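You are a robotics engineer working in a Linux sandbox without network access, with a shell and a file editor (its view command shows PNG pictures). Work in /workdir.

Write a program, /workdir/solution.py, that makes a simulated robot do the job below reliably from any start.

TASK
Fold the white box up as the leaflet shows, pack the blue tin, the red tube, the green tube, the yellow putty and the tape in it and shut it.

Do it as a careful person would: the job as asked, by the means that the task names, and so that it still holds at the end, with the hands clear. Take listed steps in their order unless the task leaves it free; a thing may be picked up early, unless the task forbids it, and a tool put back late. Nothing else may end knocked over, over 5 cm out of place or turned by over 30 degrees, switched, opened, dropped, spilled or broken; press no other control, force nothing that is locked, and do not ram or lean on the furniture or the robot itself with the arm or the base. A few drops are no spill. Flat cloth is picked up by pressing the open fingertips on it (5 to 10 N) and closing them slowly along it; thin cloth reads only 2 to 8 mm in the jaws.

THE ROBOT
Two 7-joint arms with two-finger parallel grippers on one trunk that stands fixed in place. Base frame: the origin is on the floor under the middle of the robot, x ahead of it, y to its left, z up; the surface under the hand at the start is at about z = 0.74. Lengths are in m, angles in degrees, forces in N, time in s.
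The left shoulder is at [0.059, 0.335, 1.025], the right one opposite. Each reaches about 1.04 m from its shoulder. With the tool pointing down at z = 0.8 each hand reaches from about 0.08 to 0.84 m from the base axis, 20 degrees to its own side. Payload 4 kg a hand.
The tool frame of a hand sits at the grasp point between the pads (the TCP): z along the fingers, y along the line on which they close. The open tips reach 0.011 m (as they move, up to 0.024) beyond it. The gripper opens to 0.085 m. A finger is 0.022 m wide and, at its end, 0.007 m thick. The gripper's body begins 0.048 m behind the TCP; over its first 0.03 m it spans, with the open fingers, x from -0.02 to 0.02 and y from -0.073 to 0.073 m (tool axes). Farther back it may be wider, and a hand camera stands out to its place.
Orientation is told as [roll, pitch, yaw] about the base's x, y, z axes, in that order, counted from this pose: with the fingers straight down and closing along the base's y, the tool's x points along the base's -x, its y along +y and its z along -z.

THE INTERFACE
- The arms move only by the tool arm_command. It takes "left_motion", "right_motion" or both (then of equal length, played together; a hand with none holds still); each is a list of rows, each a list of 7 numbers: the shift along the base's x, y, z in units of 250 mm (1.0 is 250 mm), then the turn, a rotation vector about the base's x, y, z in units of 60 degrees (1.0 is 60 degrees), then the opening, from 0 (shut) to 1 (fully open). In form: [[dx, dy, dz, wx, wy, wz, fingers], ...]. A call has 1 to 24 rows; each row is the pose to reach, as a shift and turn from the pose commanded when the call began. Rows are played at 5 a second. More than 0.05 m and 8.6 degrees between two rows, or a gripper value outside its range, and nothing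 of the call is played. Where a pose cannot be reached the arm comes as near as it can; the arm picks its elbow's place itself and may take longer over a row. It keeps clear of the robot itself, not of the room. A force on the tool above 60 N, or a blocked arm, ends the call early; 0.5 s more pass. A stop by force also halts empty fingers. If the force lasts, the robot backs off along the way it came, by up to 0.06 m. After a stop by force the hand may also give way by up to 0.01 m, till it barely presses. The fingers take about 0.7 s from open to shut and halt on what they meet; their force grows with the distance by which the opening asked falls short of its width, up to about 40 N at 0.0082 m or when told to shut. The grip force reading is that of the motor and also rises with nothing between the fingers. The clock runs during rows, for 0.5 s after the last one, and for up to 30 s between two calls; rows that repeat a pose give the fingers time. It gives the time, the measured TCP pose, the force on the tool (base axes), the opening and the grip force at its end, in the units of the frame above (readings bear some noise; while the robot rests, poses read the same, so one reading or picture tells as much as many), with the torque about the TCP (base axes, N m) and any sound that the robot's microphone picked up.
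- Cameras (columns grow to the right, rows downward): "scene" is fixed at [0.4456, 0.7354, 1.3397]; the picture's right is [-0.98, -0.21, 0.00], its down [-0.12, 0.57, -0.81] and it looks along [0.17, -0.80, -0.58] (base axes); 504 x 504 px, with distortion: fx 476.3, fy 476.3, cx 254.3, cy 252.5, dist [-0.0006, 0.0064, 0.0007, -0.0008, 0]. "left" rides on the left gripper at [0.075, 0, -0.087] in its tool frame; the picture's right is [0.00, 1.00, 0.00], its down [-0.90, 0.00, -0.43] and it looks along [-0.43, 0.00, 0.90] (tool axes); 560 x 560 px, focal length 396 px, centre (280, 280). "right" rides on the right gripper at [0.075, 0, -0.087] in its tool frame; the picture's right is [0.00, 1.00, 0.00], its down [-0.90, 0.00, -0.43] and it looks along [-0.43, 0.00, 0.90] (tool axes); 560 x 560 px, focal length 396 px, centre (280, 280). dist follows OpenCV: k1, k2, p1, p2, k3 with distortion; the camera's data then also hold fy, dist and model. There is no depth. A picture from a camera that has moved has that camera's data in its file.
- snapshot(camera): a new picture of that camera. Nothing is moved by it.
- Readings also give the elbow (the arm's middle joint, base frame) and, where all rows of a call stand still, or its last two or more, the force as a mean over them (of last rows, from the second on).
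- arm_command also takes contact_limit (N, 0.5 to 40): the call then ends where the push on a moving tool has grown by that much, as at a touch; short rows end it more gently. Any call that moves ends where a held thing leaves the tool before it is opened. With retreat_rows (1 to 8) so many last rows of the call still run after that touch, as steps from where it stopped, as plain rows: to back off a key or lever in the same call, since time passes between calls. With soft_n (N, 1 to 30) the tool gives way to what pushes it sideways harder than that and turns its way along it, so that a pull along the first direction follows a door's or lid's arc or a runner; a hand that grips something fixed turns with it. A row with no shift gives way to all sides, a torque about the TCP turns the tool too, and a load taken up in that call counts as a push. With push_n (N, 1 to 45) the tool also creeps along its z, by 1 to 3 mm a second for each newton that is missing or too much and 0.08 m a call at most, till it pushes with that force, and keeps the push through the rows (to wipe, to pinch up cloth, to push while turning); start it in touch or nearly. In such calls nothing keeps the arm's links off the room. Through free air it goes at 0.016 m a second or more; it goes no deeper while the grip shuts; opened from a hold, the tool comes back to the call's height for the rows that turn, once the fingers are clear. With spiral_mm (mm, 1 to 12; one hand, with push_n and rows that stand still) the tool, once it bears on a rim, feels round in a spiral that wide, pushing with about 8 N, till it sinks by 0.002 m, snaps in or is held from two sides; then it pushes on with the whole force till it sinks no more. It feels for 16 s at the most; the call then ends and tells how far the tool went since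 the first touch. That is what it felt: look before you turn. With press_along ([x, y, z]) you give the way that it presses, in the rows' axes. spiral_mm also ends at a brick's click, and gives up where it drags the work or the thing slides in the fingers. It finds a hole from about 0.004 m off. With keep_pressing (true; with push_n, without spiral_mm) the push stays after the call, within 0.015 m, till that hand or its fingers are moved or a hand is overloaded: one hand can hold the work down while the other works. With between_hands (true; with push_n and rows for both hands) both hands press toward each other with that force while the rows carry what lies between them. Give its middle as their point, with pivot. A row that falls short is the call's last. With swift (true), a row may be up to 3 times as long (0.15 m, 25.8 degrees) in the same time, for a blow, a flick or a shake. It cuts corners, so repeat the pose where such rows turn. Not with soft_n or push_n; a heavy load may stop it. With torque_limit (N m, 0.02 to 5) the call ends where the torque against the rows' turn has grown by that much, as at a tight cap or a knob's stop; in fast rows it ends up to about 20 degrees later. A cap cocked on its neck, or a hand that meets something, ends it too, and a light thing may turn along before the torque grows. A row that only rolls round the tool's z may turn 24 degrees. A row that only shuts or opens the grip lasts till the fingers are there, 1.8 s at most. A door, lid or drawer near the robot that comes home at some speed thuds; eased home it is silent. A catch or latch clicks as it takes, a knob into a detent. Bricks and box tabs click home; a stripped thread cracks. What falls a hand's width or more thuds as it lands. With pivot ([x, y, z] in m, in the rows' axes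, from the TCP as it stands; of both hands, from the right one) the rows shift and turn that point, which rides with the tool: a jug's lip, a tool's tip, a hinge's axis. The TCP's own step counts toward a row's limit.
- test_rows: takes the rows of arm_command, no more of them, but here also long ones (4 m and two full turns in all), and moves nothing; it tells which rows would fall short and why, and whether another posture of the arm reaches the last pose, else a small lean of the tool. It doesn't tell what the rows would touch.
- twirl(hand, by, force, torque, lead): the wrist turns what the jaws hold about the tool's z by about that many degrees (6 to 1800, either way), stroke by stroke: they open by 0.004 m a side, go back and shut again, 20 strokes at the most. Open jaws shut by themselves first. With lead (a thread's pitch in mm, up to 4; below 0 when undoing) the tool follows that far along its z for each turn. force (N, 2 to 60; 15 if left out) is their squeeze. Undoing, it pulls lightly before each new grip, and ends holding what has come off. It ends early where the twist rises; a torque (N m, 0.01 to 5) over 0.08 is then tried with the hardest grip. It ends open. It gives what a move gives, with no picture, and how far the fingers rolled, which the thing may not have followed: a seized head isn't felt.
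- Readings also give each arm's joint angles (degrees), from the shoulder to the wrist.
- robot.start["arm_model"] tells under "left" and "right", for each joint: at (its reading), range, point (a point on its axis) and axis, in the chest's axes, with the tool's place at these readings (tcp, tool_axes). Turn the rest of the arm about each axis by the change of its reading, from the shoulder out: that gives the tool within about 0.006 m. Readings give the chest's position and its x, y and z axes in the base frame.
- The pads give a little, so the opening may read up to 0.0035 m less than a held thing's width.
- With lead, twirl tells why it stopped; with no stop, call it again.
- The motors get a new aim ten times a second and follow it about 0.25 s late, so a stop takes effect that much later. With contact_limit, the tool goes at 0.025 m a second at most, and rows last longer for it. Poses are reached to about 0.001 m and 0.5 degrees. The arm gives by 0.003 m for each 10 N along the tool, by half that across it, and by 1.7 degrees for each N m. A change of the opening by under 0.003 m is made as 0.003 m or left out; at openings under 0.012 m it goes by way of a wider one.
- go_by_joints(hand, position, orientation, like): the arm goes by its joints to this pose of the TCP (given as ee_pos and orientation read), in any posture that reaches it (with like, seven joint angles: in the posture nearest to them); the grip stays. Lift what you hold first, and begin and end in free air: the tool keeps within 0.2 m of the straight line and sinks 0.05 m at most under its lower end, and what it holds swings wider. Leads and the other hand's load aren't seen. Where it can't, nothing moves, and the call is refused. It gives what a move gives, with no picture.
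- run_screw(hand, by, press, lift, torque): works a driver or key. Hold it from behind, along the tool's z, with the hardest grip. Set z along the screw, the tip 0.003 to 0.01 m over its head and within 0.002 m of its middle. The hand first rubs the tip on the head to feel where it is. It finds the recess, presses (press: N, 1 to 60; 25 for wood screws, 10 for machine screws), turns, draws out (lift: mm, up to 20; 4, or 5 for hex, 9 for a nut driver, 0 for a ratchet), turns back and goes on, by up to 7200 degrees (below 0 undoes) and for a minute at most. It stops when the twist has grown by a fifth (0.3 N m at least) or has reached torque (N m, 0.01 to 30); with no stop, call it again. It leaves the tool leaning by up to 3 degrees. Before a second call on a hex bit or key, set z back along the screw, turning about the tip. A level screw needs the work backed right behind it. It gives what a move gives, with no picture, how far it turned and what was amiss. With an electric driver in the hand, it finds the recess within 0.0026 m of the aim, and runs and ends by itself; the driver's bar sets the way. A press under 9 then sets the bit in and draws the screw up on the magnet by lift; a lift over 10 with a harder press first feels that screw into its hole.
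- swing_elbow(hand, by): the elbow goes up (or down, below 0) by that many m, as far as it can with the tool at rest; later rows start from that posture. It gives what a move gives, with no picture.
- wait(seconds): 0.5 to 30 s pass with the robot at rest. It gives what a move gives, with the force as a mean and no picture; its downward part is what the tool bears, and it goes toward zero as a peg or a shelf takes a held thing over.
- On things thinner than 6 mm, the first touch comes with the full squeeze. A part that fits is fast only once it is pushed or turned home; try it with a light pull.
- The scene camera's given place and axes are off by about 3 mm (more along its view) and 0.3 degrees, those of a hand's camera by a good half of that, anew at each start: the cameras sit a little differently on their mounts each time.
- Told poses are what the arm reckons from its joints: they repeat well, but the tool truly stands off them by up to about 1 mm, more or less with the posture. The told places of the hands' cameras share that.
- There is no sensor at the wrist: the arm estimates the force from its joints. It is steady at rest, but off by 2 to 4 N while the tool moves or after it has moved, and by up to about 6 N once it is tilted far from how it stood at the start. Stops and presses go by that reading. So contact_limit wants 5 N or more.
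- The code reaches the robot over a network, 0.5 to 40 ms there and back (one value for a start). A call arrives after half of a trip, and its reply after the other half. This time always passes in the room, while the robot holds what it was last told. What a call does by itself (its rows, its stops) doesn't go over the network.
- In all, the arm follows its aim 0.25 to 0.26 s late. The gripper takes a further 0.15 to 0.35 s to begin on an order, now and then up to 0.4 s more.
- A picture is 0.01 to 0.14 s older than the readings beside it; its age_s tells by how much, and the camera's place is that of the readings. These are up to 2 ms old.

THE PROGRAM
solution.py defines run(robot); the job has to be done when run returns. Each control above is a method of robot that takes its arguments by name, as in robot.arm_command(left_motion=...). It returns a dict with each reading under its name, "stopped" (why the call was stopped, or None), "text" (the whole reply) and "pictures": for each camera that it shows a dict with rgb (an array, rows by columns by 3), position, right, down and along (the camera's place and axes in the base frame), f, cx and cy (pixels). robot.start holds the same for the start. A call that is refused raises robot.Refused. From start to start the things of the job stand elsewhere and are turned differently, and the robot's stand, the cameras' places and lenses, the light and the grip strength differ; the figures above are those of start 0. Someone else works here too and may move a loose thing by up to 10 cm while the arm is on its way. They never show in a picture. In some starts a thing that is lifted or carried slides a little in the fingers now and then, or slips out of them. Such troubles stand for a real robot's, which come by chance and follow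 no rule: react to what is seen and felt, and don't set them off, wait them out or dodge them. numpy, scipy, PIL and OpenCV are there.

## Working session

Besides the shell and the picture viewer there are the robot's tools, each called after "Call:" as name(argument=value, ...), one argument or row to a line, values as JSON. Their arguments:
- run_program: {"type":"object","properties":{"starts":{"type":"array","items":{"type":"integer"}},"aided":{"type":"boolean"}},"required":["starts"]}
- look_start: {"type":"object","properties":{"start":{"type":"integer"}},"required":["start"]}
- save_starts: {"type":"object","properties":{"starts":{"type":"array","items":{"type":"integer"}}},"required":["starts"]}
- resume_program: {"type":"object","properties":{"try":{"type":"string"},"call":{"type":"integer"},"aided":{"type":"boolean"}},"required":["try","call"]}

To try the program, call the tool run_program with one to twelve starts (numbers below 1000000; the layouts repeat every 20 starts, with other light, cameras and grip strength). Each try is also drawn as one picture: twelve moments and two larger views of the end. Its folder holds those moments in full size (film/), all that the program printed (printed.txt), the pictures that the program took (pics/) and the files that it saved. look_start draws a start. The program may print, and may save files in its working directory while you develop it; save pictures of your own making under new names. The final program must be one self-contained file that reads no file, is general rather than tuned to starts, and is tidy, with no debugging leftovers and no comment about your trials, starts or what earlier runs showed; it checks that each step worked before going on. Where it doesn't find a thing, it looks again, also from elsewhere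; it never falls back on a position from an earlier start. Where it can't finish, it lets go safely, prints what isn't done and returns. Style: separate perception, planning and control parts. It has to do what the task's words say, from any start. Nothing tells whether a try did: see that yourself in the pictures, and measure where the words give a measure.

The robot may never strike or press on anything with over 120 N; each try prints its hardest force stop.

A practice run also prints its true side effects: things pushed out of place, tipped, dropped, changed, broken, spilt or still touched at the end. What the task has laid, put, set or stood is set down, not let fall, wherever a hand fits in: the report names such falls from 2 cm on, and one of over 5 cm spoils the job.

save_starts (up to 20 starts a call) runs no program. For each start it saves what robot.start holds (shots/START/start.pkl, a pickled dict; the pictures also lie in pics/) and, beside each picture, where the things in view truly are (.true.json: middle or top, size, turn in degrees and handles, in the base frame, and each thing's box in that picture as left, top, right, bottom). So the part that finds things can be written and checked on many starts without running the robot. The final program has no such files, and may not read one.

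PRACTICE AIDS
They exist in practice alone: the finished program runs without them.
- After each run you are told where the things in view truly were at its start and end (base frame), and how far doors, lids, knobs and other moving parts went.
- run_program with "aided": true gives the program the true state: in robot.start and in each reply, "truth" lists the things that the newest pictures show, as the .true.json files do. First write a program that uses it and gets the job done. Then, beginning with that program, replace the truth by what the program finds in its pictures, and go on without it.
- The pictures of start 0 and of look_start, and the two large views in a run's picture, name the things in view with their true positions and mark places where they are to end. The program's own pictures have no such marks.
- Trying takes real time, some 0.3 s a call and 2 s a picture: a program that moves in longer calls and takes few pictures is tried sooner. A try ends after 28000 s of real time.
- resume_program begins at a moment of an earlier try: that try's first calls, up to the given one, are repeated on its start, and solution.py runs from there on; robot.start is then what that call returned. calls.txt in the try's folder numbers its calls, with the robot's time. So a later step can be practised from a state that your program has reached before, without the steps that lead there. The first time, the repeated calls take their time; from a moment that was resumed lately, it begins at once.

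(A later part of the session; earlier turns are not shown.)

Call:
run_program(
  starts=[500,501,502,503,504,507],
  aided=true,
)

```text
start 500: the program ran to its end; ended at 1147 s after 613 calls; force stops 0; side effects: none; picture: runs/084_start500/film.png
truly, at the start (base frame, m): white box middle [0.667, 0.048, 0.741], turned 143.0 degrees; blue tin middle [0.655, 0.324, 0.749], turned -92.0 degrees; white box inside top [0.666, 0.047, 0.742], turned 143.0 degrees; red tube middle [0.53, 0.303, 0.748], turned -18.0 degrees; green tube middle [0.503, -0.265, 0.748], turned -8.0 degrees; yellow putty middle [0.624, -0.333, 0.748], turned -124.0 degrees; tape middle [0.665, -0.253, 0.749], turned 2.0 degrees; white box lid flap middle [0.493, -0.18, 0.741], turned to 0.0 degrees (shut 90.0, open 0.0); white box lid middle [0.548, -0.108, 0.741], turned to 0.0 degrees (shut 90.0, open 0.0); white box left lid wing middle [0.623, -0.168, 0.741], turned to 0.0 degrees (shut 90.0, open 0.0); white box right lid wing middle [0.47, -0.052, 0.741], turned to 0.0 degrees (shut 90.0, open 0.0); white box back wall middle [0.606, -0.032, 0.741], turned to -0.0 degrees (shut 90.0, open 0.0); white box left back ear middle [0.69, -0.095, 0.741], turned to 0.0 degrees (shut 90.0, open 0.0); white box right back ear middle [0.523, 0.033, 0.741], turned to 0.0 degrees (shut 90.0, open 0.0); white box right side middle [0.583, 0.112, 0.741], turned to -0.0 degrees (shut 90.0, open 0.0); white box left side middle [0.751, -0.016, 0.741], turned to -0.0 degrees (shut 90.0, open 0.0)
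truly, at the end (base frame, m): white box middle [0.512, 0.087, 0.741], turned -179.0 degrees; white box inside top [0.512, 0.086, 0.742], turned -179.0 degrees; white box wall top middle [0.511, 0.16, 0.79], turned to 83.4 degrees (shut 90.0, open 0.0); white box lid middle [0.512, 0.081, 0.79], turned to 92.5 degrees (shut 90.0, open 0.0); white box lid flap middle [0.511, 0.153, 0.77], turned to 87.2 degrees (shut 90.0, open 0.0); white box back wall middle [0.514, 0.011, 0.766], turned to 87.4 degrees (shut 90.0, open 0.0); white box inner wall middle [0.511, 0.157, 0.767], turned to 95.7 degrees (shut 90.0, open 0.0); white box front wall middle [0.511, 0.163, 0.766], turned to 89.4 degrees (shut 90.0, open 0.0); white box left back ear middle [0.569, 0.016, 0.766], turned to 89.4 degrees (shut 90.0, open 0.0); white box left front ear middle [0.563, 0.161, 0.766], turned to 89.6 degrees (shut 90.0, open 0.0); white box left lid wing middle [0.59, 0.086, 0.771], turned to 88.5 degrees (shut 90.0, open 0.0); white box left side middle [0.594, 0.089, 0.766], turned to 89.4 degrees (shut 90.0, open 0.0); white box right lid wing middle [0.435, 0.083, 0.771], turned to 90.5 degrees (shut 90.0, open 0.0); white box right side middle [0.431, 0.086, 0.766], turned to 89.2 degrees (shut 90.0, open 0.0); frame thumb nut middle [0.598, 0.43, 0.746], turned -90.0 degrees; frame thumb nut middle [0.652, 0.43, 0.746], turned -90.0 degrees
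truly, parts that move: white box lid flap turns from 90 (shut) to 0 (open) degrees: 0 at the start, 0 to 107.7 on the way, 87.2 at the end; white box lid turns from 90 (shut) to 0 (open) degrees: 0 at the start, -1.2 to 92.5 on the way, 92.5 at the end; white box left lid wing turns from 90 (shut) to 0 (open) degrees: 0 at the start, 0 to 148.2 on the way, 88.5 at the end; white box right lid wing turns from 90 (shut) to 0 (open) degrees: 0 at the start, 0 to 151.9 on the way, 90.5 at the end; white box back wall turns from 90 (shut) to 0 (open) degrees: -0 at the start, -1.8 to 90.5 on the way, 87.4 at the end; white box left back ear turns from 90 (shut) to 0 (open) degrees: 0 at the start, -14.7 to 149.7 on the way, 89.4 at the end; white box right back ear turns from 90 (shut) to 0 (open) degrees: 0 at the start, -14.2 to 154.4 on the way, 89.4 at the end; white box right side turns from 90 (shut) to 0 (open) degrees: -0 at the start, -0 to 142.6 on the way, 89.2 at the end

start 501: the program ran to its end; ended at 1195 s after 630 calls; force stops 0; side effects: none; picture: runs/084_start501/film.png
truly, at the start (base frame, m): white box middle [0.513, 0.052, 0.741], turned -168.0 degrees; blue tin middle [0.683, 0.328, 0.749], turned 40.0 degrees; white box inside top [0.513, 0.05, 0.742], turned -168.0 degrees; red tube middle [0.547, 0.371, 0.748], turned -36.0 degrees; green tube middle [0.505, -0.272, 0.748], turned -3.0 degrees; yellow putty middle [0.683, -0.308, 0.748], turned 63.0 degrees; tape middle [0.753, -0.145, 0.749], turned 70.0 degrees; white box right lid wing middle [0.46, -0.162, 0.741], turned to 0.0 degrees (shut 90.0, open 0.0); white box right back ear middle [0.43, -0.067, 0.741], turned to 0.0 degrees (shut 90.0, open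 0.0); white box inner wall middle [0.481, 0.202, 0.741], turned to -0.0 degrees (shut 90.0, open 0.0); white box lid middle [0.553, -0.14, 0.741], turned to 0.0 degrees (shut 90.0, open 0.0); white box wall top middle [0.487, 0.176, 0.741], turned to -0.0 degrees (shut 90.0, open 0.0); white box back wall middle [0.533, -0.046, 0.741], turned to -0.0 degrees (shut 90.0, open 0.0); white box front wall middle [0.492, 0.15, 0.741], turned to -0.0 degrees (shut 90.0, open 0.0); white box lid flap middle [0.572, -0.229, 0.741], turned to 0.0 degrees (shut 90.0, open 0.0); white box right side middle [0.409, 0.03, 0.741], turned to -0.0 degrees (shut 90.0, open 0.0)
truly, at the end (base frame, m): white box middle [0.461, 0.087, 0.741], turned -180.0 degrees; white box inside top [0.461, 0.085, 0.742], turned -180.0 degrees; white box wall top middle [0.46, 0.16, 0.79], turned to 87.5 degrees (shut 90.0, open 0.0); white box lid middle [0.461, 0.08, 0.79], turned to 92.1 degrees (shut 90.0, open 0.0); white box lid flap middle [0.46, 0.153, 0.771], turned to 87.5 degrees (shut 90.0, open 0.0); white box front wall middle [0.46, 0.163, 0.766], turned to 89.4 degrees (shut 90.0, open 0.0); white box inner wall middle [0.46, 0.157, 0.766], turned to 91.7 degrees (shut 90.0, open 0.0); white box back wall middle [0.461, 0.01, 0.766], turned to 87.4 degrees (shut 90.0, open 0.0); white box left back ear middle [0.516, 0.014, 0.765], turned to 89.4 degrees (shut 90.0, open 0.0); white box left front ear middle [0.513, 0.16, 0.766], turned to 89.6 degrees (shut 90.0, open 0.0); white box left lid wing middle [0.538, 0.084, 0.772], turned to 90.1 degrees (shut 90.0, open 0.0); white box right lid wing middle [0.384, 0.083, 0.772], turned to 89.8 degrees (shut 90.0, open 0.0); white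 box left side middle [0.542, 0.087, 0.766], turned to 89.6 degrees (shut 90.0, open 0.0); white box right side middle [0.379, 0.086, 0.766], turned to 89.1 degrees (shut 90.0, open 0.0)
truly, parts that move: white box right lid wing turns from 90 (shut) to 0 (open) degrees: 0 at the start, 0 to 151 on the way, 89.8 at the end; white box right back ear turns from 90 (shut) to 0 (open) degrees: 0 at the start, -12.3 to 152.5 on the way, 89.4 at the end; white box inner wall turns from 90 (shut) to 0 (open) degrees: -0 at the start, -0 to 122.7 on the way, 91.7 at the end; white box lid turns from 90 (shut) to 0 (open) degrees: 0 at the start, -0.8 to 92.1 on the way, 92.1 at the end; white box wall top turns from 90 (shut) to 0 (open) degrees: -0 at the start, -3.1 to 91.7 on the way, 87.5 at the end; white box back wall turns from 90 (shut) to 0 (open) degrees: -0 at the start, -2.2 to 90.5 on the way, 87.4 at the end; white box front wall turns from 90 (shut) to 0 (open) degrees: -0 at the start, -1.8 to 90.7 on the way, 89.4 at the end; white box lid flap turns from 90 (shut) to 0 (open) degrees: 0 at the start, 0 to 108.2 on the way, 87.5 at the end

start 502: the program ran to its end; ended at 2324 s after 1306 calls; force stops 0; side effects: none; picture: runs/084_start502/film.png
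truly, at the start (base frame, m): white box middle [0.392, -0.035, 0.741], turned -1.0 degrees; blue tin middle [0.469, 0.357, 0.749], turned -51.0 degrees; white box inside top [0.392, -0.034, 0.742], turned -1.0 degrees; red tube middle [0.319, 0.32, 0.748], turned 2.0 degrees; green tube middle [0.426, -0.308, 0.748], turned 13.0 degrees; yellow putty middle [0.531, -0.31, 0.748], turned 142.0 degrees; tape middle [0.615, -0.345, 0.749], turned 118.0 degrees; white box right lid wing middle [0.49, 0.163, 0.741], turned to 0.0 degrees (shut 90.0, open 0.0); white box right back ear middle [0.498, 0.063, 0.741], turned to 0.0 degrees (shut 90.0, open 0.0); white box inner wall middle [0.39, -0.189, 0.741], turned to -0.0 degrees (shut 90.0, open 0.0); white box lid middle [0.394, 0.16, 0.741], turned to 0.0 degrees (shut 90.0, open 0.0); white box right front ear middle [0.496, -0.138, 0.741], turned to -0.0 degrees (shut 90.0, open 0.0); white box wall top middle [0.39, -0.162, 0.741], turned to -0.0 degrees (shut 90.0, open 0.0); white box lid flap middle [0.395, 0.252, 0.741], turned to 0.0 degrees (shut 90.0, open 0.0); white box front wall middle [0.391, -0.135, 0.741], turned to -0.0 degrees (shut 90.0, open 0.0); white box back wall middle [0.393, 0.065, 0.741], turned to -0.0 degrees (shut 90.0, open 0.0)
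truly, at the end (base frame, m): white box middle [0.383, -0.088, 0.741], turned -1.0 degrees; white box inside top [0.383, -0.086, 0.742], turned -1.0 degrees; white box wall top middle [0.381, -0.161, 0.79], turned to 85.3 degrees (shut 90.0, open 0.0); white box lid middle [0.383, -0.081, 0.79], turned to 92.4 degrees (shut 90.0, open 0.0); white box lid flap middle [0.381, -0.154, 0.77], turned to 87.3 degrees (shut 90.0, open 0.0); white box inner wall middle [0.381, -0.157, 0.766], turned to 93.8 degrees (shut 90.0, open 0.0); white box front wall middle [0.381, -0.164, 0.766], turned to 89.4 degrees (shut 90.0, open 0.0); white box back wall middle [0.385, -0.011, 0.766], turned to 87.4 degrees (shut 90.0, open 0.0); white box right back ear middle [0.439, -0.016, 0.766], turned to 89.4 degrees (shut 90.0, open 0.0); white box right front ear middle [0.433, -0.162, 0.766], turned to 89.6 degrees (shut 90.0, open 0.0); white box right lid wing middle [0.461, -0.086, 0.771], turned to 88.6 degrees (shut 90.0, open 0.0); white box left lid wing middle [0.305, -0.083, 0.771], turned to 89.1 degrees (shut 90.0, open 0.0); white box right side middle [0.464, -0.09, 0.766], turned to 89.6 degrees (shut 90.0, open 0.0); white box left side middle [0.301, -0.086, 0.766], turned to 89.2 degrees (shut 90.0, open 0.0); easel upright middle [0.427, -0.465, 0.748], turned -90.0 degrees; easel upright middle [0.427, -0.517, 0.748], turned -90.0 degrees
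truly, parts that move: white box right lid wing turns from 90 (shut) to 0 (open) degrees: 0 at the start, 0 to 148.7 on the way, 88.6 at the end; white box right back ear turns from 90 (shut) to 0 (open) degrees: 0 at the start, -18 to 151.5 on the way, 89.4 at the end; white box inner wall turns from 90 (shut) to 0 (open) degrees: -0 at the start, -0 to 122.3 on the way, 93.8 at the end; white box lid turns from 90 (shut) to 0 (open) degrees: 0 at the start, -1.2 to 92.4 on the way, 92.4 at the end; white box right front ear turns from 90 (shut) to 0 (open) degrees: -0 at the start, -18.1 to 141.8 on the way, 89.6 at the end; white box wall top turns from 90 (shut) to 0 (open) degrees: -0 at the start, -3.4 to 90.2 on the way, 85.3 at the end; white box lid flap turns from 90 (shut) to 0 (open) degrees: 0 at the start, 0 to 107.7 on the way, 87.3 at the end; white box front wall turns from 90 (shut) to 0 (open) degrees: -0 at the start, -1.9 to 91.1 on the way, 89.4 at the end

start 503: the program ran to its end; ended at 1246 s after 653 calls; force stops 0; side effects: none; picture: runs/084_start503/film.png
truly, at the start (base frame, m): white box middle [0.568, -0.062, 0.741], turned -171.0 degrees; blue tin middle [0.694, 0.313, 0.749], turned 65.0 degrees; white box inside top [0.569, -0.064, 0.742], turned -171.0 degrees; red tube middle [0.543, 0.262, 0.748], turned 30.0 degrees; green tube middle [0.522, -0.397, 0.748], turned 6.0 degrees; yellow putty middle [0.756, -0.193, 0.748], turned 161.0 degrees; tape middle [0.736, -0.429, 0.749], turned -87.0 degrees; white box inner wall middle [0.544, 0.09, 0.741], turned to -0.0 degrees (shut 90.0, open 0.0); white box wall top middle [0.548, 0.063, 0.741], turned to -0.0 degrees (shut 90.0, open 0.0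); white box front wall middle [0.552, 0.037, 0.741], turned to -0.0 degrees (shut 90.0, open 0.0); white box lid flap middle [0.614, -0.345, 0.741], turned to 0.0 degrees (shut 90.0, open 0.0); white box right front ear middle [0.448, 0.022, 0.741], turned to -0.0 degrees (shut 90.0, open 0.0); easel upright middle [0.577, -0.515, 0.748], turned -90.0 degrees; white box left front ear middle [0.656, 0.055, 0.741], turned to -0.0 degrees (shut 90.0, open 0.0); white box right lid wing middle [0.506, -0.274, 0.741], turned to 0.0 degrees (shut 90.0, open 0.0); white box lid middle [0.6, -0.255, 0.741], turned to 0.0 degrees (shut 90.0, open 0.0)
truly, at the end (base frame, m): white box middle [0.513, 0.086, 0.741], turned 180.0 degrees; white box inside top [0.513, 0.085, 0.742], turned 180.0 degrees; white box wall top middle [0.513, 0.159, 0.79], turned to 84.2 degrees (shut 90.0, open 0.0); white box lid middle [0.513, 0.08, 0.79], turned to 92.2 degrees (shut 90.0, open 0.0); white box lid flap middle [0.513, 0.152, 0.771], turned to 87.5 degrees (shut 90.0, open 0.0); white box inner wall middle [0.513, 0.156, 0.766], turned to 94.9 degrees (shut 90.0, open 0.0); white box front wall middle [0.513, 0.162, 0.766], turned to 89.4 degrees (shut 90.0, open 0.0); white box back wall middle [0.512, 0.009, 0.766], turned to 87.4 degrees (shut 90.0, open 0.0); white box left back ear middle [0.567, 0.013, 0.765], turned to 89.4 degrees (shut 90.0, open 0.0); white box left front ear middle [0.565, 0.159, 0.765], turned to 89.6 degrees (shut 90.0, open 0.0); white box left lid wing middle [0.59, 0.083, 0.772], turned to 87.9 degrees (shut 90.0, open 0.0); white box right lid wing middle [0.435, 0.084, 0.772], turned to 89.9 degrees (shut 90.0, open 0.0); white box left side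 middle [0.594, 0.086, 0.766], turned to 89.8 degrees (shut 90.0, open 0.0); white box right side middle [0.431, 0.087, 0.766], turned to 89.1 degrees (shut 90.0, open 0.0); frame thumb nut middle [0.598, 0.43, 0.746], turned -90.0 degrees; frame thumb nut middle [0.652, 0.43, 0.746], turned -90.0 degrees
truly, parts that move: white box inner wall turns from 90 (shut) to 0 (open) degrees: -0 at the start, -0 to 123.8 on the way, 94.9 at the end; white box wall top turns from 90 (shut) to 0 (open) degrees: -0 at the start, -4.2 to 88.9 on the way, 84.2 at the end; white box front wall turns from 90 (shut) to 0 (open) degrees: -0 at the start, -2.6 to 90.9 on the way, 89.4 at the end; white box lid flap turns from 90 (shut) to 0 (open) degrees: 0 at the start, 0 to 107.4 on the way, 87.5 at the end; white box right front ear turns from 90 (shut) to 0 (open) degrees: -0 at the start, -14.3 to 141.9 on the way, 89.6 at the end; white box left front ear turns from 90 (shut) to 0 (open) degrees: -0 at the start, -12.3 to 141.1 on the way, 89.6 at the end; white box right lid wing turns from 90 (shut) to 0 (open) degrees: 0 at the start, 0 to 151.4 on the way, 89.9 at the end; white box lid turns from 90 (shut) to 0 (open) degrees: 0 at the start, -1 to 92.2 on the way, 92.2 at the end

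start 504: the program ran to its end; ended at 1190 s after 641 calls; force stops 0; side effects: none; picture: runs/084_start504/film.png
truly, at the start (base frame, m): white box middle [0.531, 0.071, 0.741], turned 169.0 degrees; blue tin middle [0.753, 0.139, 0.749], turned -157.0 degrees; white box inside top [0.531, 0.07, 0.742], turned 169.0 degrees; red tube middle [0.448, 0.313, 0.748], turned 6.0 degrees; green tube middle [0.562, -0.258, 0.748], turned -32.0 degrees; yellow putty middle [0.765, 0.005, 0.748], turned -6.0 degrees; tape middle [0.663, -0.24, 0.749], turned -50.0 degrees; white box front wall middle [0.551, 0.169, 0.741], turned to -0.0 degrees (shut 90.0, open 0.0); white box wall top middle [0.556, 0.196, 0.741], turned to -0.0 degrees (shut 90.0, open 0.0); white box lid flap middle [0.475, -0.21, 0.741], turned to -0.0 degrees (shut 90.0, open 0.0); white box inner wall middle [0.561, 0.222, 0.741], turned to -0.0 degrees (shut 90.0, open 0.0); white box right front ear middle [0.448, 0.192, 0.741], turned to -0.0 degrees (shut 90.0, open 0.0); white box lid middle [0.493, -0.12, 0.741], turned to -0.0 degrees (shut 90.0, open 0.0); white box left lid wing middle [0.587, -0.142, 0.741], turned to 0.0 degrees (shut 90.0, open 0.0); white box right side middle [0.428, 0.092, 0.741], turned to -0.0 degrees (shut 90.0, open 0.0); white box left front ear middle [0.655, 0.151, 0.741], turned to -0.0 degrees (shut 90.0, open 0.0)
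truly, at the end (base frame, m): white box middle [0.462, 0.084, 0.741], turned -180.0 degrees; white box inside top [0.462, 0.082, 0.742], turned -180.0 degrees; white box wall top middle [0.462, 0.157, 0.79], turned to 82.6 degrees (shut 90.0, open 0.0); white box lid middle [0.462, 0.077, 0.789], turned to 93.3 degrees (shut 90.0, open 0.0); white box lid flap middle [0.462, 0.149, 0.768], turned to 86.5 degrees (shut 90.0, open 0.0); white box inner wall middle [0.462, 0.153, 0.767], turned to 96.4 degrees (shut 90.0, open 0.0); white box front wall middle [0.462, 0.16, 0.766], turned to 89.5 degrees (shut 90.0, open 0.0); white box back wall middle [0.462, 0.007, 0.766], turned to 87.5 degrees (shut 90.0, open 0.0); white box left back ear middle [0.517, 0.011, 0.766], turned to 89.4 degrees (shut 90.0, open 0.0); white box left front ear middle [0.515, 0.157, 0.766], turned to 89.6 degrees (shut 90.0, open 0.0); white box left lid wing middle [0.54, 0.08, 0.77], turned to 89.4 degrees (shut 90.0, open 0.0); white box left side middle [0.544, 0.084, 0.766], turned to 89.3 degrees (shut 90.0, open 0.0); white box right lid wing middle [0.385, 0.08, 0.77], turned to 90.4 degrees (shut 90.0, open 0.0); white box right side middle [0.381, 0.084, 0.766], turned to 89.3 degrees (shut 90.0, open 0.0)
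truly, parts that move: white box front wall turns from 90 (shut) to 0 (open) degrees: -0 at the start, -1.9 to 91.2 on the way, 89.5 at the end; white box wall top turns from 90 (shut) to 0 (open) degrees: -0 at the start, -3.4 to 85.7 on the way, 82.6 at the end; white box lid flap turns from 90 (shut) to 0 (open) degrees: -0 at the start, -0 to 109.1 on the way, 86.5 at the end; white box inner wall turns from 90 (shut) to 0 (open) degrees: -0 at the start, -0 to 122.5 on the way, 96.4 at the end; white box right front ear turns from 90 (shut) to 0 (open) degrees: -0 at the start, -14.5 to 143.8 on the way, 89.6 at the end; white box lid turns from 90 (shut) to 0 (open) degrees: -0 at the start, -0.9 to 93.3 on the way, 93.3 at the end; white box left lid wing turns from 90 (shut) to 0 (open) degrees: 0 at the start, 0 to 150 on the way, 89.4 at the end; white box right side turns from 90 (shut) to 0 (open) degrees: -0 at the start, -0 to 142.8 on the way, 89.3 at the end

start 507: the program ran to its end; ended at 1163 s after 636 calls; force stops 0; side effects: none; picture: runs/084_start507/film.png
truly, at the start (base frame, m): white box middle [0.566, 0.066, 0.741], turned 173.0 degrees; blue tin middle [0.626, 0.359, 0.749], turned -180.0 degrees; white box inside top [0.566, 0.064, 0.742], turned 173.0 degrees; red tube middle [0.497, 0.27, 0.748], turned 5.0 degrees; green tube middle [0.512, -0.267, 0.748], turned -4.0 degrees; yellow putty middle [0.51, -0.349, 0.748], turned 46.0 degrees; tape middle [0.772, -0.143, 0.749], turned 73.0 degrees; white box right lid wing middle [0.448, -0.121, 0.741], turned to 0.0 degrees (shut 90.0, open 0.0); white box right front ear middle [0.473, 0.179, 0.741], turned to -0.0 degrees (shut 90.0, open 0.0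); white box lid middle [0.544, -0.128, 0.741], turned to 0.0 degrees (shut 90.0, open 0.0); white box lid flap middle [0.533, -0.219, 0.741], turned to 0.0 degrees (shut 90.0, open 0.0); white box inner wall middle [0.583, 0.219, 0.741], turned to -0.0 degrees (shut 90.0, open 0.0); white box right back ear middle [0.45, -0.021, 0.741], turned to 0.0 degrees (shut 90.0, open 0.0); white box wall top middle [0.58, 0.192, 0.741], turned to -0.0 degrees (shut 90.0, open 0.0); white box front wall middle [0.577, 0.165, 0.741], turned to -0.0 degrees (shut 90.0, open 0.0); white box back wall middle [0.554, -0.033, 0.741], turned to -0.0 degrees (shut 90.0, open 0.0)
truly, at the end (base frame, m): white box middle [0.511, 0.087, 0.741], turned -180.0 degrees; white box inside top [0.511, 0.085, 0.742], turned -180.0 degrees; white box wall top middle [0.51, 0.16, 0.79], turned to 86.4 degrees (shut 90.0, open 0.0); white box lid middle [0.511, 0.08, 0.788], turned to 93.8 degrees (shut 90.0, open 0.0); white box inner wall middle [0.51, 0.156, 0.766], turned to 92.8 degrees (shut 90.0, open 0.0); white box front wall middle [0.51, 0.162, 0.766], turned to 89.4 degrees (shut 90.0, open 0.0); white box lid flap middle [0.51, 0.152, 0.766], turned to 86.0 degrees (shut 90.0, open 0.0); white box back wall middle [0.511, 0.01, 0.766], turned to 87.5 degrees (shut 90.0, open 0.0); white box left back ear middle [0.566, 0.014, 0.765], turned to 89.4 degrees (shut 90.0, open 0.0); white box left front ear middle [0.562, 0.16, 0.766], turned to 89.6 degrees (shut 90.0, open 0.0); white box left lid wing middle [0.588, 0.084, 0.769], turned to 89.5 degrees (shut 90.0, open 0.0); white box left side middle [0.592, 0.087, 0.766], turned to 89.6 degrees (shut 90.0, open 0.0); white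 box right lid wing middle [0.434, 0.083, 0.769], turned to 90.8 degrees (shut 90.0, open 0.0); white box right side middle [0.429, 0.086, 0.766], turned to 89.4 degrees (shut 90.0, open 0.0); frame thumb nut middle [0.598, 0.43, 0.746], turned -90.0 degrees; frame thumb nut middle [0.652, 0.43, 0.746], turned -90.0 degrees
truly, parts that move: white box right lid wing turns from 90 (shut) to 0 (open) degrees: 0 at the start, 0 to 152.5 on the way, 90.8 at the end; white box right front ear turns from 90 (shut) to 0 (open) degrees: -0 at the start, -12.2 to 144.6 on the way, 89.6 at the end; white box lid turns from 90 (shut) to 0 (open) degrees: 0 at the start, -0.8 to 93.8 on the way, 93.8 at the end; white box lid flap turns from 90 (shut) to 0 (open) degrees: 0 at the start, 0 to 109.5 on the way, 86 at the end; white box inner wall turns from 90 (shut) to 0 (open) degrees: -0 at the start, -0 to 123.3 on the way, 92.8 at the end; white box right back ear turns from 90 (shut) to 0 (open) degrees: 0 at the start, -12.2 to 154.5 on the way, 89.5 at the end; white box wall top turns from 90 (shut) to 0 (open) degrees: -0 at the start, -3.3 to 90.6 on the way, 86.4 at the end; white box front wall turns from 90 (shut) to 0 (open) degrees: -0 at the start, -1.8 to 90.9 on the way, 89.4 at the end
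```

```bash
cd /workdir && cp tmp/final_083.py solution.py && python3 dev/sum.py 084 | cut -c1-900
```

```text
######## 084_start500
survey flip 1.0 box [666.6  47.9 142.8] err [ 0.  -0.5  0.2] edge 399.1 [l_wing 29] c gR c (91,11,179.2/0)
  ~~ descent l [135. 200. -36.] 6.5 from near wing
 . [l_far_side 95] . [l_flap 121]
  ~~ descent l [ -92. -146. 4.] 2.2 from far front ear
 . . [l_inner_wall 165]
  ~~ descent l [ -92. -146. 4.] 2.4 from far front ear
 . .
[sides 210]
  ~~ descent r [-143. 54. 4.] 5.9 from far side
 . [ears 253] . NS=81 NFE=85 NBE=83 FS=81 FFE=83 FBE=83 [roll_front 306] . TOP=19(24) [tuck_front 336]
  ~~ descent r [ 57. -69. 38.] 0.7 from near front ear
 CLICK+CLICK . [shift_tray 377]
  ~~ descent l [-41. -74. 24.] 0.5 from inner wall
 .
[back 392] . BACK~62(35) NBE~92 FBE~89 [lid 448] .
[blue 485] c bL c [red 501] c rL c [green 516] c gR c [yellow 534] c yR c [tape 550] c tR c
[check_packing 566] . [shut_lid 584] (113,87,181.1/0) BACK=87 LID=92 FLAP=87
  The box is folded, packed and shut.
 [end 613 real 734 cpu 52]
######## 084_start501
survey flip 1.0 box [512.6  51.8 191.8] err [-0.4  0.2  0.1] edge 348.2 [l_wing 28] c gR c (95,29,181.0/0) (95,29,181.1/0) [l_far_side 90] . [l_flap 116]
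  ~~ descent l [ -93. -146. 4.] 2.5 from far front ear
 . . [l_inner_wall 158] .
[sides 183]
  ~~ descent r [-142. 55. 4.] 5.2 from far side
 . [ears 225] . NS=81 NFE=84 NBE=84 FS=82 FFE=83 FBE=83 [roll_front 277] !left
  look BAD None true 100 24 180.3/0 err [-3.2 1.5 0.6] FRONT=48 TOP=23 INNER=68 t=608
 [tuck_front 307]
  ~~ descent r [ 57. -68. 38.] 0.3 from inner wall
 CLICK+CLICK . [shift_tray 348]
  ~~ descent l [-41. -74. 24.] 0.5 from inner wall
 .
[back 363] . e[-0.2 2.7 -0.2] BACK~61(35) NBE~91 FBE~89 [lid 418] .
[blue 455] c bL c [red 472] c rL !left !left .
  EXAM red u-91 v-293 z8 y-32 t10 | err [-1. -0. 2.] t0 p3
 c rL c [green 518] c gR c [yellow 536] c yR c z11 err -4.4 -1.2 -4 [tape 552] c tR[-6, 4] c c tR c
[check_packing 583] . [shut_lid 601] (112,87,180.4/0) BACK=87 LID=92 FLAP=88
  The box is folded, packed and shut.
 [end 630 real 752 cpu 54]
######## 084_start502
survey flip -1.0 box [391.8  35.1 180.7] err [ 0.6 -1.1 -0.2] edge 249.3 [l_wing 28] c rR c (92,29,180.2/0) (92,29,180.2/0) [l_far_side 92] . [l_flap 117]
  ~~ descent l [ -95. -145. 4.] 0.6 from far front ear
 . . [l_inner_wall 160] .
[sides 185]
  ~~ descent r [-142. 56. 4.] 5.8 from far side
 . [ears 226] . NS=82 NFE=84 NBE=82 FS=82 FFE=84 FBE=83 [roll_front 277] . [tuck_front 307]
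  ~~ descent r [ 52. -69. 38.] 0.5 from inner wall
 CLICK+CLICK . [shift_tray 347]
  ~~ descent l [-44. -73. 24.] 0.2 from far front ear
 .
[back 362] . BACK~61(35) NBE~90 FBE~90 [lid 415] .
[blue 452] c bR c [red 469] c rR c [green 485] c gL c [yellow 502]
  EXAM yellow u-152 v-225 z8 y-142 t0 | err [1. 0. 1.] t0 p3
 yL
  EXAM yellow u-49 v43 z11 y180 t0 | err [ 0. 0. -3.] t0 p3
 [tape 538] c tL !left !left .
  EXAM tape u-60 v-36 z24 y-93 t90 | err [ 1. -0. 2.] t88 p3
  RAKE L [-61. -36. 46.] > [-47. -21.] call 570
 .
  EXAM tape u-60 v-36 z24 y-92 t90 | err [1. 0. 2.] t89 p3
  RAKE L [-61. -36. 46.] > [-46. -22.] call 595
 .
  EXAM tape u-60 v-37 z24 y-92 t90 | err [ 0. -0. 2.] t88 p3
  RAKE L [-60. -37. 46.] > [-46. -22.] call 620
 .
  EXAM tape u-59 v-37 z24 y-90 t90 | err [1. 0. 2.] t88 p3
  RAKE L [-60. -37. 46.] > [-46. -23.] call 645
 .
  EXAM tape u-59 v-38 z24 y-89 t90 | err [ 1. -1. 2.] t88 p3
  RAKE L [-60. -37. 46.] > [-46. -23.] call 670
 .
  EXAM tape u-59 v-37 z24 y-89 t90 | err [1. 0. 2.] t89 p3
  RAKE L [-60. -37. 46.] > [-46. -23.] call 695
 .
  EXAM tape u-58 v-38 z24 y-84 t90 | err [ 1. -0. 2.] t88 p3
  RAKE L [-59. -38. 46.] > [-49. -20.] call 720
 .
  EXAM tape u-58 v-38 z24 y-85 t90 | err [ 1. -0. 2.] t88 p3
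  RAKE L [-59. -38. 46.] > [-45. -23.] call 745
 .
  EXAM tape u-58 v-38 z24 y-79 t90 | err [1. 0. 1.] t89 p3
  RAKE L [-59. -38. 46.] > [-49. -21.] call 770
 .
  EXAM tape u-58 v-39 z24 y-80 t90 | err [ 0. -1. 2.] t90 p3
[check_packing 795] . [tape 813]
  RAKE L [-58. -38. 46.] > [-48. -21.] call 813
 .
  EXAM tape u-58 v-38 z24 y-80 t90 | err [1. 0. 2.] t88 p3
  RAKE L [-58. -38. 46.] > [-48. -21.] call 838
 .
  EXAM tape u-58 v-39 z24 y-80 t90 | err [ 0. -0. 2.] t88 p3
  RAKE L [-58. -39. 46.] > [-48. -21.] call 863
 .
  EXAM tape u-56 v-39 z24 y-80 t90 | err [ 2. -0. 2.] t89 p3
  RAKE L [-58. -39. 46.] > [-48. -22.] call 888
 .
  EXAM tape u-57 v-39 z24 y-81 t90 | err [ 1. -0. 2.] t90 p3
  RAKE L [-58. -39. 46.] > [-48. -22.] call 913
 .
  EXAM tape u-56 v-40 z24 y-81 t90 | err [ 1. -0. 2.] t89 p3
  RAKE L [-57. -40. 46.] > [-48. -22.] call 938
 .
  EXAM tape u-57 v-40 z24 y-81 t90 | err [ 1. -0. 1.] t89 p3
  RAKE L [-58. -39. 46.] > [-48. -22.] call 963
 .
  EXAM tape u-57 v-40 z24 y-79 t90 | err [ 0. -0. 2.] t89 p3
  RAKE L [-57. -40. 46.] > [-47. -22.] call 988
 .
  EXAM tape u-57 v-40 z24 y-78 t90 | err [ 0. -0. 2.] t88 p3
  RAKE L [-57. -40. 46.] > [-47. -22.] call 1013
 .
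  EXAM tape u-56 v-40 z24 y-77 t90 | err [ 0. -0. 2.] t88 p3
  RAKE L [-57. -40. 47.] > [-47. -23.] call 1038
 .
  EXAM tape u-56 v-40 z24 y-79 t90 | err [ 1. -0. 2.] t89 p3
 . [tape 1081]
  RAKE L [-56. -39. 46.] > [-46. -22.] call 1081
 .
  EXAM tape u-56 v-40 z24 y-79 t90 | err [1. 0. 2.] t88 p3
  RAKE L [-57. -40. 46.] > [-52. -21.] call 1106
 .
  EXAM tape u-57 v-40 z24 y-80 t90 | err [1. 0. 1.] t89 p3
  RAKE L [-57. -40. 46.] > [-47. -22.] call 1131
 .
  EXAM tape u-56 v-40 z24 y-80 t90 | err [1. 0. 2.] t89 p3
  RAKE L [-56. -40. 46.] > [-47. -23.] call 1156
 .
  EXAM tape u-56 v-41 z24 y-80 t90 | err [ 1. -0. 2.] t90 p3
  RAKE L [-56. -41. 46.] > [-51. -21.] call 1181
 .
  EXAM tape u-56 v-41 z24 y-81 t90 | err [ 1. -1. 2.] t89 p3
  RAKE L [-56. -40. 46.] > [-51. -21.] call 1206
 .
  EXAM tape u-59 v-23 z24 y-80 t90 | err [0. 0. 1.] t89 p3
 tL[99, 42]g5 c c tL c . [shut_lid 1277] (134,88,181.5/0) BACK=87 LID=92 FLAP=87
  The box is folded, packed and shut.
 [end 1306 real 1379 cpu 176]
######## 084_start503
survey flip 1.0 box [568.  -62.3 189.3] err [ 0.9 -0.1  0.1] edge 399.5 [l_wing 34] c rL c (91,3,179.5/0) (92,3,179.6/0) [l_far_side 98] . [l_flap 124] . [l_inner_wall 149]
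  ~~ descent l [ -93. -146. 4.] 2.1 from far front ear
 . .
[sides 193]
  ~~ descent r [-143. 55. 4.] 6.0 from far side
 . [ears 236] . NS=81 NFE=84 NBE=83 FS=80 FFE=83 FBE=83 [roll_front 289] . [tuck_front 319] !left
  TROUBLE in tuck_front : the inner wall did not go down call 335 {'left': ([535.4, 79.6, 20.4, 181.7, 22. , 0.7, 7. ]), 'right': ([ 496.5, -24.6, -7.5, -178.3, 6. , -32.8, 0. ])}
  SHORT {'FRONT': 50, 'TOP': 24, 'INNER': 67, 'NS': 83, 'FS': 88, 'NFE': 83, 'FFE': 83}
 . e[2.4 -0.3 -0.3] [tuck_front 349]
  ~~ descent r [ 50. -70. 38.] 0.4 from inner wall
 CLICK+CLICK . [shift_tray 390]
  ~~ descent l [-43. -74. 24.] 0.4 from inner wall
 .
[back 405] . BACK~35 NBE~91 FBE~90 [lid 461] .
[blue 498] c bL c [red 514] c rL c [green 529] c gR c [yellow 549]
  EXAM yellow u-239 v282 z8 y160 t0 | err [1. 0. 0.] t0 p3
 yR[-2, -7] c c yR c [tape 590] c tR c
[check_packing 606] . [shut_lid 624] (113,86,179.7/0) BACK=87 LID=92 FLAP=88
  The box is folded, packed and shut.
 [end 653 real 785 cpu 60]
######## 084_start504
survey flip 1.0 box [531.5  71.2 168.7] err [-0.7 -0.5  0.1] edge 348.2 [l_wing 46] c gR c (97,36,179.4/0) (97,36,179.4/0) [l_far_side 108] . [l_flap 134]
  ~~ descent l [ -93. -146. 4.] 2.2 from far front ear
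 . . [l_inner_wall 176] .
[sides 201]
  ~~ descent r [-142. 55. 4.] 5.6 from far side
 . [ears 244] . NS=81 NFE=85 NBE=84 FS=82 FFE=82 FBE=82 [roll_front 297] . e[-2.9 0.3 0.8] [tuck_front 326]
  ~~ descent r [ 57. -68. 38.] 0.4 from near front ear
 CLICK+CLICK . [shift_tray 368]
  ~~ descent l [-42. -73. 24.] 0.2 from wall top
 .
[back 383] . BACK~62(35) NBE~92 FBE~88 [lid 439] .
[blue 476] c bL[-3, 6] c c bL c [red 507] c rL c [green 522] c gR c [yellow 540] c yL[-18, 1] c c yL c [tape 574] c tR c
[check_packing 594] . [shut_lid 612] (114,84,180.0/0) e[-2.9 -0.3 0.2] BACK=88 LID=93 FLAP=86
  The box is folded, packed and shut.
 [end 641 real 770 cpu 72]
######## 084_start507
survey flip 1.0 box [565.6  66.1 173.5] err [-0.9 -0.5  0.1] edge 398.0 [l_wing 28] c rL c c gR c c yR c (95,35,179.9/0) (96,35,179.8/0) [l_far_side 123] . [l_flap 149]
  ~~ descent l [ -92. -146. 4.] 1.9 from far front ear
 . . [l_inner_wall 193] .
[sides 218]
  ~~ descent r [-142. 55. 4.] 4.8 from far side
 . [ears 261] . NS=81 NFE=86 NBE=84 FS=82 FFE=82 FBE=82 [roll_front 314] !left
  look BAD None true 103 26 180.1/0 err [-3.1 -0.2 0.8] FRONT=50 TOP=22 INNER=67 t=635
 [tuck_front 345]
  ~~ descent r [ 57. -68. 38.] 0.5 from near front ear
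 CLICK+CLICK . [shift_tray 386]
  ~~ descent l [-42. -73. 24.] 0.3 from wall top
 .
[back 401] . BACK~62(35) NBE~92 FBE~89 [lid 457] .
[blue 494] c bL c [red 510] c rL c [green 525] c gR c [yellow 543] c yR c [tape 559] c tR[-7, 0] c c tR c
[check_packing 589] . [shut_lid 607] (113,87,180.4/0) e[-2.5 -0.1 -0.1] BACK=88 LID=94 FLAP=86
  The box is folded, packed and shut.
 [end 636 real 732 cpu 53]
```

```bash
cd /workdir && ls runs/084_start502/pics | grep png | sort -n | awk 'NR>58 && NR<80' | tr '\n' ' '; sed -n '/^def plan_rake/,/^def [a-z_]*(/p' src/30_planning.py; grep -n "^def \|^class " src/30_planning.py
```

```text
624_right.png 637_right.png 638_left.png 643_right.png 646_right.png 649_right.png 663_right.png 664_left.png 669_right.png 672_right.png 675_right.png 688_right.png 689_left.png 695_right.png 698_right.png 701_right.png 714_right.png 715_left.png 720_right.png 723_right.png 726_right.png def plan_rake(thing, relief):
    """A hand, and its poses at both ends of a stroke that draws the thing to where the jaws have room, or None.

    The poses are at the height of the thing's top.
    """
    body = thing.body(-3)
    room = relief.room(body[:, 2].min() + 10)
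    top = body[np.linalg.norm(body[:, :2] - thing.handle[:2], axis=1) < 13, 2].max()

    def promise(stroke):
        x, y = heading(stroke[0]) * stroke[1]
        spaces = sample(room, np.vstack([body[:, :2] + np.multiply([x, y], share) for share in (0.5, 1)]) - MAP_ORIGIN)
        moved = Thing(thing.name, thing.x + x, thing.y + y, thing.yaw, body[:, 2].min())
        gaps = [gap for *_, gap in grips(moved, (0, 180), False, relief)] if spaces.min() > 3 else []
        return 5 * min(max(gaps, default=0), 8) + np.minimum(spaces, 25).mean() - stroke[1] / 10

    for angle, length in sorted(product(range(0, 360, 15), (20, 35, 50)), key=promise, reverse=True):
        for offset, hand, spin in product((0, 4, -4, 8), nearer_first(thing), (0, 180)):
            place = thing.handle[:2] + heading(angle) * offset
            start = reaching(hand, Pose(*place, top, wrist_yaw(hand, angle + spin)))
            path = [start.shifted([*heading(angle) * way, 0]) for way in steps(0, length, 10)]
            if all(in_reach(hand, pose) and relief.admits(pose.shifted(UP * 6)) for pose in path):
                return hand, start, path[-1]
    return None


def work_zone(box, flat, tray):
5:def fold_path(box, name, place, hand, depth, first, last, floor=1.5, end=None, scoop=False):
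37:def outside(box, name, pose):
47:def tip_path(box, name, grip, hand, angles):
62:def pad_at(pose, side, point):
68:def inner_wall_point(box, front, bend, depth, u=0.0):
75:def roll_path(box, stations, depth):
82:def behind_front(box, front):
89:def tuck_path(box, stations, depth):
104:def against(box, name, u, v, hand):
114:def behind_lid(box, back, lid, reach, lean):
120:def astride_hinge(box, lid, opening=62.0):
130:def on_flap(box, lid, flap, reach):
138:def between(stations, size=8.0):
147:def steps(first, last, size=8.0):
153:def stretch(hand, pose):
158:def wrist_turn(hand, pose):
163:def lean_under(box):
168:def in_reach(hand, pose):
172:def reaching(hand, pose, reach=700):
183:class Station(NamedTuple):
199:def viewpoints(box, turned):
210:def viewpoints_round(hand, x, y):
222:def on_the_way(box, goal, share):
227:def plan_slide(box, goal):
258:def wrist_yaw(hand, yaw):
263:def widened(pose, gap):
267:class Grip(NamedTuple):
280:class Carry(NamedTuple):
294:class Relief:
322:def grips(thing, turns, leaning, relief):
335:def plan_carry(thing, goals, turns, leaning, relief, suits=lambda hand, pose: True):
349:def plan_righting(thing, goals, relief):
373:def nearer_first(thing):
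377:def refined(carry, thing):
387:def plan_packing(thing, relief, box):
395:def carry_path(carry, relief, box):
415:def plan_rake(thing, relief):
441:def work_zone(box, flat, tray):
451:def parking_places(thing, relief, zone, edge):
463:def lies_in(thing, zone, margin=0.0):
467:def lies_in_box(thing, box):
472:def clear_of_lid(thing, box):
```

```bash
cd /workdir && python3 - <<'E'
import cv2, numpy as np, glob
d='runs/084_start502/pics/'
fs=sorted(glob.glob(d+'*.png'),key=lambda f:int(f.split('/')[-1].split('_')[0]))
names=[f.split('/')[-1] for f in fs]
pick=['643_right.png','646_right.png','649_right.png']+names[-22:-13]
ims=[]
for n in pick:
    im=cv2.imread(d+n).astype(np.float32); im=np.clip(im*(170/np.percentile(im,75)),0,255).astype(np.uint8)
    im=cv2.resize(im,(400,400)); cv2.putText(im,n,(5,20),0,.6,(0,0,255),2); ims.append(im)
cv2.imwrite('tmp/m3.png',np.vstack([np.hstack(ims[i:i+4]) for i in range(0,12,4)]))
E
sed -n 258,415p src/30_planning.py; sed -n 441,475p src/30_planning.py
```

```text
def wrist_yaw(hand, yaw):
    """The yaw, less the whole turns that the wrist cannot make."""
    return 130 * SIDE[hand] + wrapped(yaw - 130 * SIDE[hand])


def widened(pose, gap):
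    return pose.opened(min(pose.opening + 2 * gap, FULL_OPENING))


class Grip(NamedTuple):
    """How a hand holds a thing that lies flat: its turn against the thing, and its lean in the thing's frame."""
    hand: str
    turn: float
    lean: tuple = (0, 0)

    def pose(self, thing):
        width = thing.spans[self.turn % 180 == 0]
        lean = turn(UP, thing.yaw)[:2, :2] @ self.lean
        pose = Pose(*thing.handle[:2], 0, wrist_yaw(self.hand, thing.yaw + self.turn), *lean, width)
        return pose.raised(thing.z + 4 - finger_points(pose.opened(width - 3))[:, 2].min())


class Carry(NamedTuple):
    """A way to take a thing to its goal: the hand's poses at both, and the room between each open jaw and the thing."""
    thing: Thing
    goal: Thing
    hand: str
    start: Pose
    end: Pose
    gap: float

    def load(self, pose):
        """The thing's points while the hand is at the pose."""
        return (self.thing.body() - self.start.tip) @ self.start.axes @ pose.axes.T + pose.tip


class Relief:
    """A map of how high all that is on the table stands."""

    def __init__(self, ground, box, things):
        rims = [RIMS[name][:, 0] @ box.frame(name)[0].T + box.frame(name)[1] for name in PANELS]
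        points = np.vstack(rims + [thing.body(-2) for thing in things])
        columns, rows = np.clip(points[:, :2] - MAP_ORIGIN + 0.5, 0, MAP_SIZE - 1).astype(int).T
        heights = ground * np.float32(UNKNOWN_HEIGHT)
        np.maximum.at(heights, (rows, columns), points[:, 2])
        self.heights = {margin: cv2.dilate(heights, np.ones((2 * margin + 1,) * 2)) for margin in (3, 10, 20)}

    def headroom(self, points, margin):
        """How far the points are above all that lies within the margin round them."""
        return np.min(points[:, 2] - sample(self.heights[margin], points[:, :2] - MAP_ORIGIN))

    def admits(self, pose):
        """Whether a hand can come down to the pose."""
        return self.headroom(jaw_points(pose), 3) > 0 and self.headroom(hand_points(pose), 10) > 8

    def gap(self, pose):
        """The widest gap on either side of a thing with which the jaws can come down round it, or 0."""
        return next((gap for gap in GAPS if self.admits(widened(pose, gap))), 0)

    def room(self, z):
        """A map of the distance from all that stands higher than z."""
        return distances(self.heights[3] > z) + 3


def grips(thing, turns, leaning, relief):
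    """For each hand and turn, the most upright grip that reaches the thing with room for the jaws, and their gap."""
    leans = list(product((0, 9, -9, 18, -18, 28, -28), (0, 7, -7))) if leaning else [(0, 0)]
    ways_round = [thing._replace(yaw=yaw) for yaw in (0, 30, -30, 60, -60, 90)] if thing.name == 'tape' else [thing]
    for start, hand, spin in product(ways_round, HANDS, turns):
        for lean in leans:
            grip = Grip(hand, spin, tuple(turn(UP, spin)[:2, :2] @ lean))
            pose = grip.pose(start)
            if in_reach(hand, pose.shifted(UP * 30)) and relief.gap(pose):
                yield start, grip, relief.gap(pose)
                break


def plan_carry(thing, goals, turns, leaning, relief, suits=lambda hand, pose: True):
    """A way to the first of the goals that can be reached with the hand in a pose that suits, or None."""
    def effort(option):
        start, grip, gap = option
        side = SIDE[grip.hand]
        return np.hypot(*grip.lean) // 4, gap < 8, -side * thing.y, abs(grip.pose(start).yaw - 160 * side)

    for (start, grip, gap), goal in product(sorted(grips(thing, turns, leaning, relief), key=effort), goals):
        end = grip.pose(goal)
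        if in_reach(grip.hand, end.shifted(UP * 60)) and suits(grip.hand, end):
            return Carry(start, goal, grip.hand, grip.pose(start), end, gap)
    return None


def plan_righting(thing, goals, relief):
    """A way to take a tilted thing by its level axis, and to set it down so leaning that it tips flat, or None."""
    normal = thing.axes[:, 2]
    index = np.argmin(np.abs(thing.axes[2, :2]))
    level = np.cross(UP, normal) if thing.name == 'tape' else thing.axes[:, index]
    yaw, width = np.degrees(np.arctan2(level[0], -level[1])), thing.spans[index]
    depths = (7, 3) if thing.name == 'tape' or 'tube' in thing.name else (7, 3, -4)
    options = []
    for offset, depth, hand, spin in product((0, 4, -4, 8, -8), depths, nearer_first(thing), (0, 180)):
        z = max(thing.handle[2] - depth, 5) - tip_setback(width)
        start = Pose(*thing.handle[:2] + heading(yaw) * offset, z, wrist_yaw(hand, yaw + spin), opening=width)
        if in_reach(hand, start.shifted(UP * 30)) and relief.gap(start):
            options.append((hand, start, relief.gap(start)))
    options.sort(key=lambda option: option[2] < 5)
    for (hand, start, gap), lean, goal in product(options, (0, 21, 42), goals):
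        end = Pose(goal.x, goal.y, 0, AWAY[hand], -lean, 0, width)
        if abs(normal @ start.axes @ end.axes[2]) > 0.6 and in_reach(hand, end.shifted(UP * 60)):
            carry = Carry(thing, goal, hand, start, end, gap)
            end = end.raised(-np.vstack([carry.load(end), jaw_points(end)])[:, 2].min())
            if relief.admits(end.shifted(UP * 2)):
                return carry._replace(end=end)
    return None


def nearer_first(thing):
    return HANDS if thing.y > 0 else HANDS[::-1]


def refined(carry, thing):
    """The plan fitted to where the thing is seen now, or None if that is elsewhere."""
    spin = wrapped(thing.yaw - carry.thing.yaw, thing.kind.period)
    if thing.distance(carry.thing) > 4 or abs(spin) > 6 or abs(thing.z - carry.thing.z) > 4 or not thing.flat:
        return None
    thing = thing._replace(yaw=carry.thing.yaw + spin)
    start = carry.start.shifted(thing.handle - carry.thing.handle)._replace(yaw=carry.start.yaw + spin)
    return carry._replace(thing=thing, start=start)


def plan_packing(thing, relief, box):
    """A way to the thing's place in the box, or None.  The tubes' caps point away from the robot."""
    x, y, _ = box.point(*SLOTS[thing.name])
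    goals = [Thing(thing.name, x, y, box.yaw - spin, CARD) for spin in ((180,) if 'tube' in thing.name else (180, 0))]
    turns = (90, 270) if thing.name == 'blue tin' else (0, 180)
    return plan_carry(thing, goals, turns, False, relief, lambda hand, pose: 75 < pose.yaw * SIDE[hand] < 195)


def carry_path(carry, relief, box):
    """Poses that take the thing low over the table, round the raised lid, over the walls and down near its goal."""
    start, end = carry.start, carry.end
    corners = [start.tip, end.tip]
    first, last = box.local(start.tip)[1], box.local(end.tip)[1]
    if box.folds['back wall'] > 10 and min(first, last) < 130 < max(first, last):
        corners[1:1] = [box.point(-163 if 'tube' in carry.thing.name else -150, max(v, 60)) for v in (first, last)]
    places = np.array(between([corner[:2] for corner in corners], 20))

    def points(pose):
        return np.vstack([carry.load(pose), jaw_points(pose), hand_points(pose)])

    poses = [reaching(carry.hand, Pose(*place, end.z + 30, *rest, start.opening), 712).raised(end.z)
             for place, rest in zip(places, np.linspace(start[3:6], end[3:6], len(places)))]
    rises = [max(9 - relief.headroom(points(pose), 20), 30) for pose in poses]
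    rises[0] = max(rises[0], start.z - end.z + 10)
    return ([pose.shifted(UP * max(rises[max(k - 1, 0):k + 2])) for k, pose in enumerate(poses)]
            + [end.shifted(UP * max(6 - relief.headroom(points(end), 3), 28))])


def plan_rake(thing, relief):
def work_zone(box, flat, tray):
    """A map of the table that the box and the fingers will pass over."""
    way = [cv2.convexHull(np.vstack(on_the_way(box, flat, share).footprint()).astype(np.float32))[:, 0]
           for share in np.linspace(0, 1, 12)]
    scoops = [np.array([stand.point(u, v)[:2] for u, v in _strip(0, end, 25)])
              for stand, end in ((flat, -235), (tray, 365))]
    folding = flat.footprint() + tray.footprint(['base', 'lid', 'far wing', 'flap']) + scoops
    return (grown(mapped(way), 8) | grown(mapped(folding), 32)).astype(np.uint8)


def parking_places(thing, relief, zone, edge):
    """Free places for the thing within easy reach, the nearest first."""
    radius = np.hypot(thing.kind.length, thing.kind.width) / 2
    spots = np.array([(x, y) for x in np.arange(edge + 70, 780, 12) for y in np.arange(-560, 561, 12)])
    free = sample(relief.room(10), spots - MAP_ORIGIN) > radius + 16
    near = np.hypot(spots[:, 0] - 59, abs(spots[:, 1]) - 335) < 670
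    spots = sorted(spots[free & near], key=lambda spot: np.hypot(spot[0] - thing.x, spot[1] - thing.y))
    yaw = 0.0 if thing.name == 'tape' else thing.yaw - np.clip(wrapped(thing.yaw, thing.kind.period), -120, 120)
    places = (Thing(thing.name, x, y, yaw) for x, y in spots)
    return list(islice((place for place in places if not lies_in(place, zone, 10)), 150))


def lies_in(thing, zone, margin=0.0):
    return sample(zone, thing.body(margin)[:, :2] - MAP_ORIGIN).any()


def lies_in_box(thing, box):
    u, v, z = box.local(thing.body(-8)).T
    return np.abs(u).max() < 81 and np.abs(v).max() < 76 and z.max() < 52


def clear_of_lid(thing, box):
    """Whether the thing lies in the box, out of the way of the lid, its wings and its flap."""
    u, v, z = box.local(thing.body()).T
    return np.abs(u).max() < 76 and -63.5 < v.min() and v.max() < 78 and z.max() < 45
```

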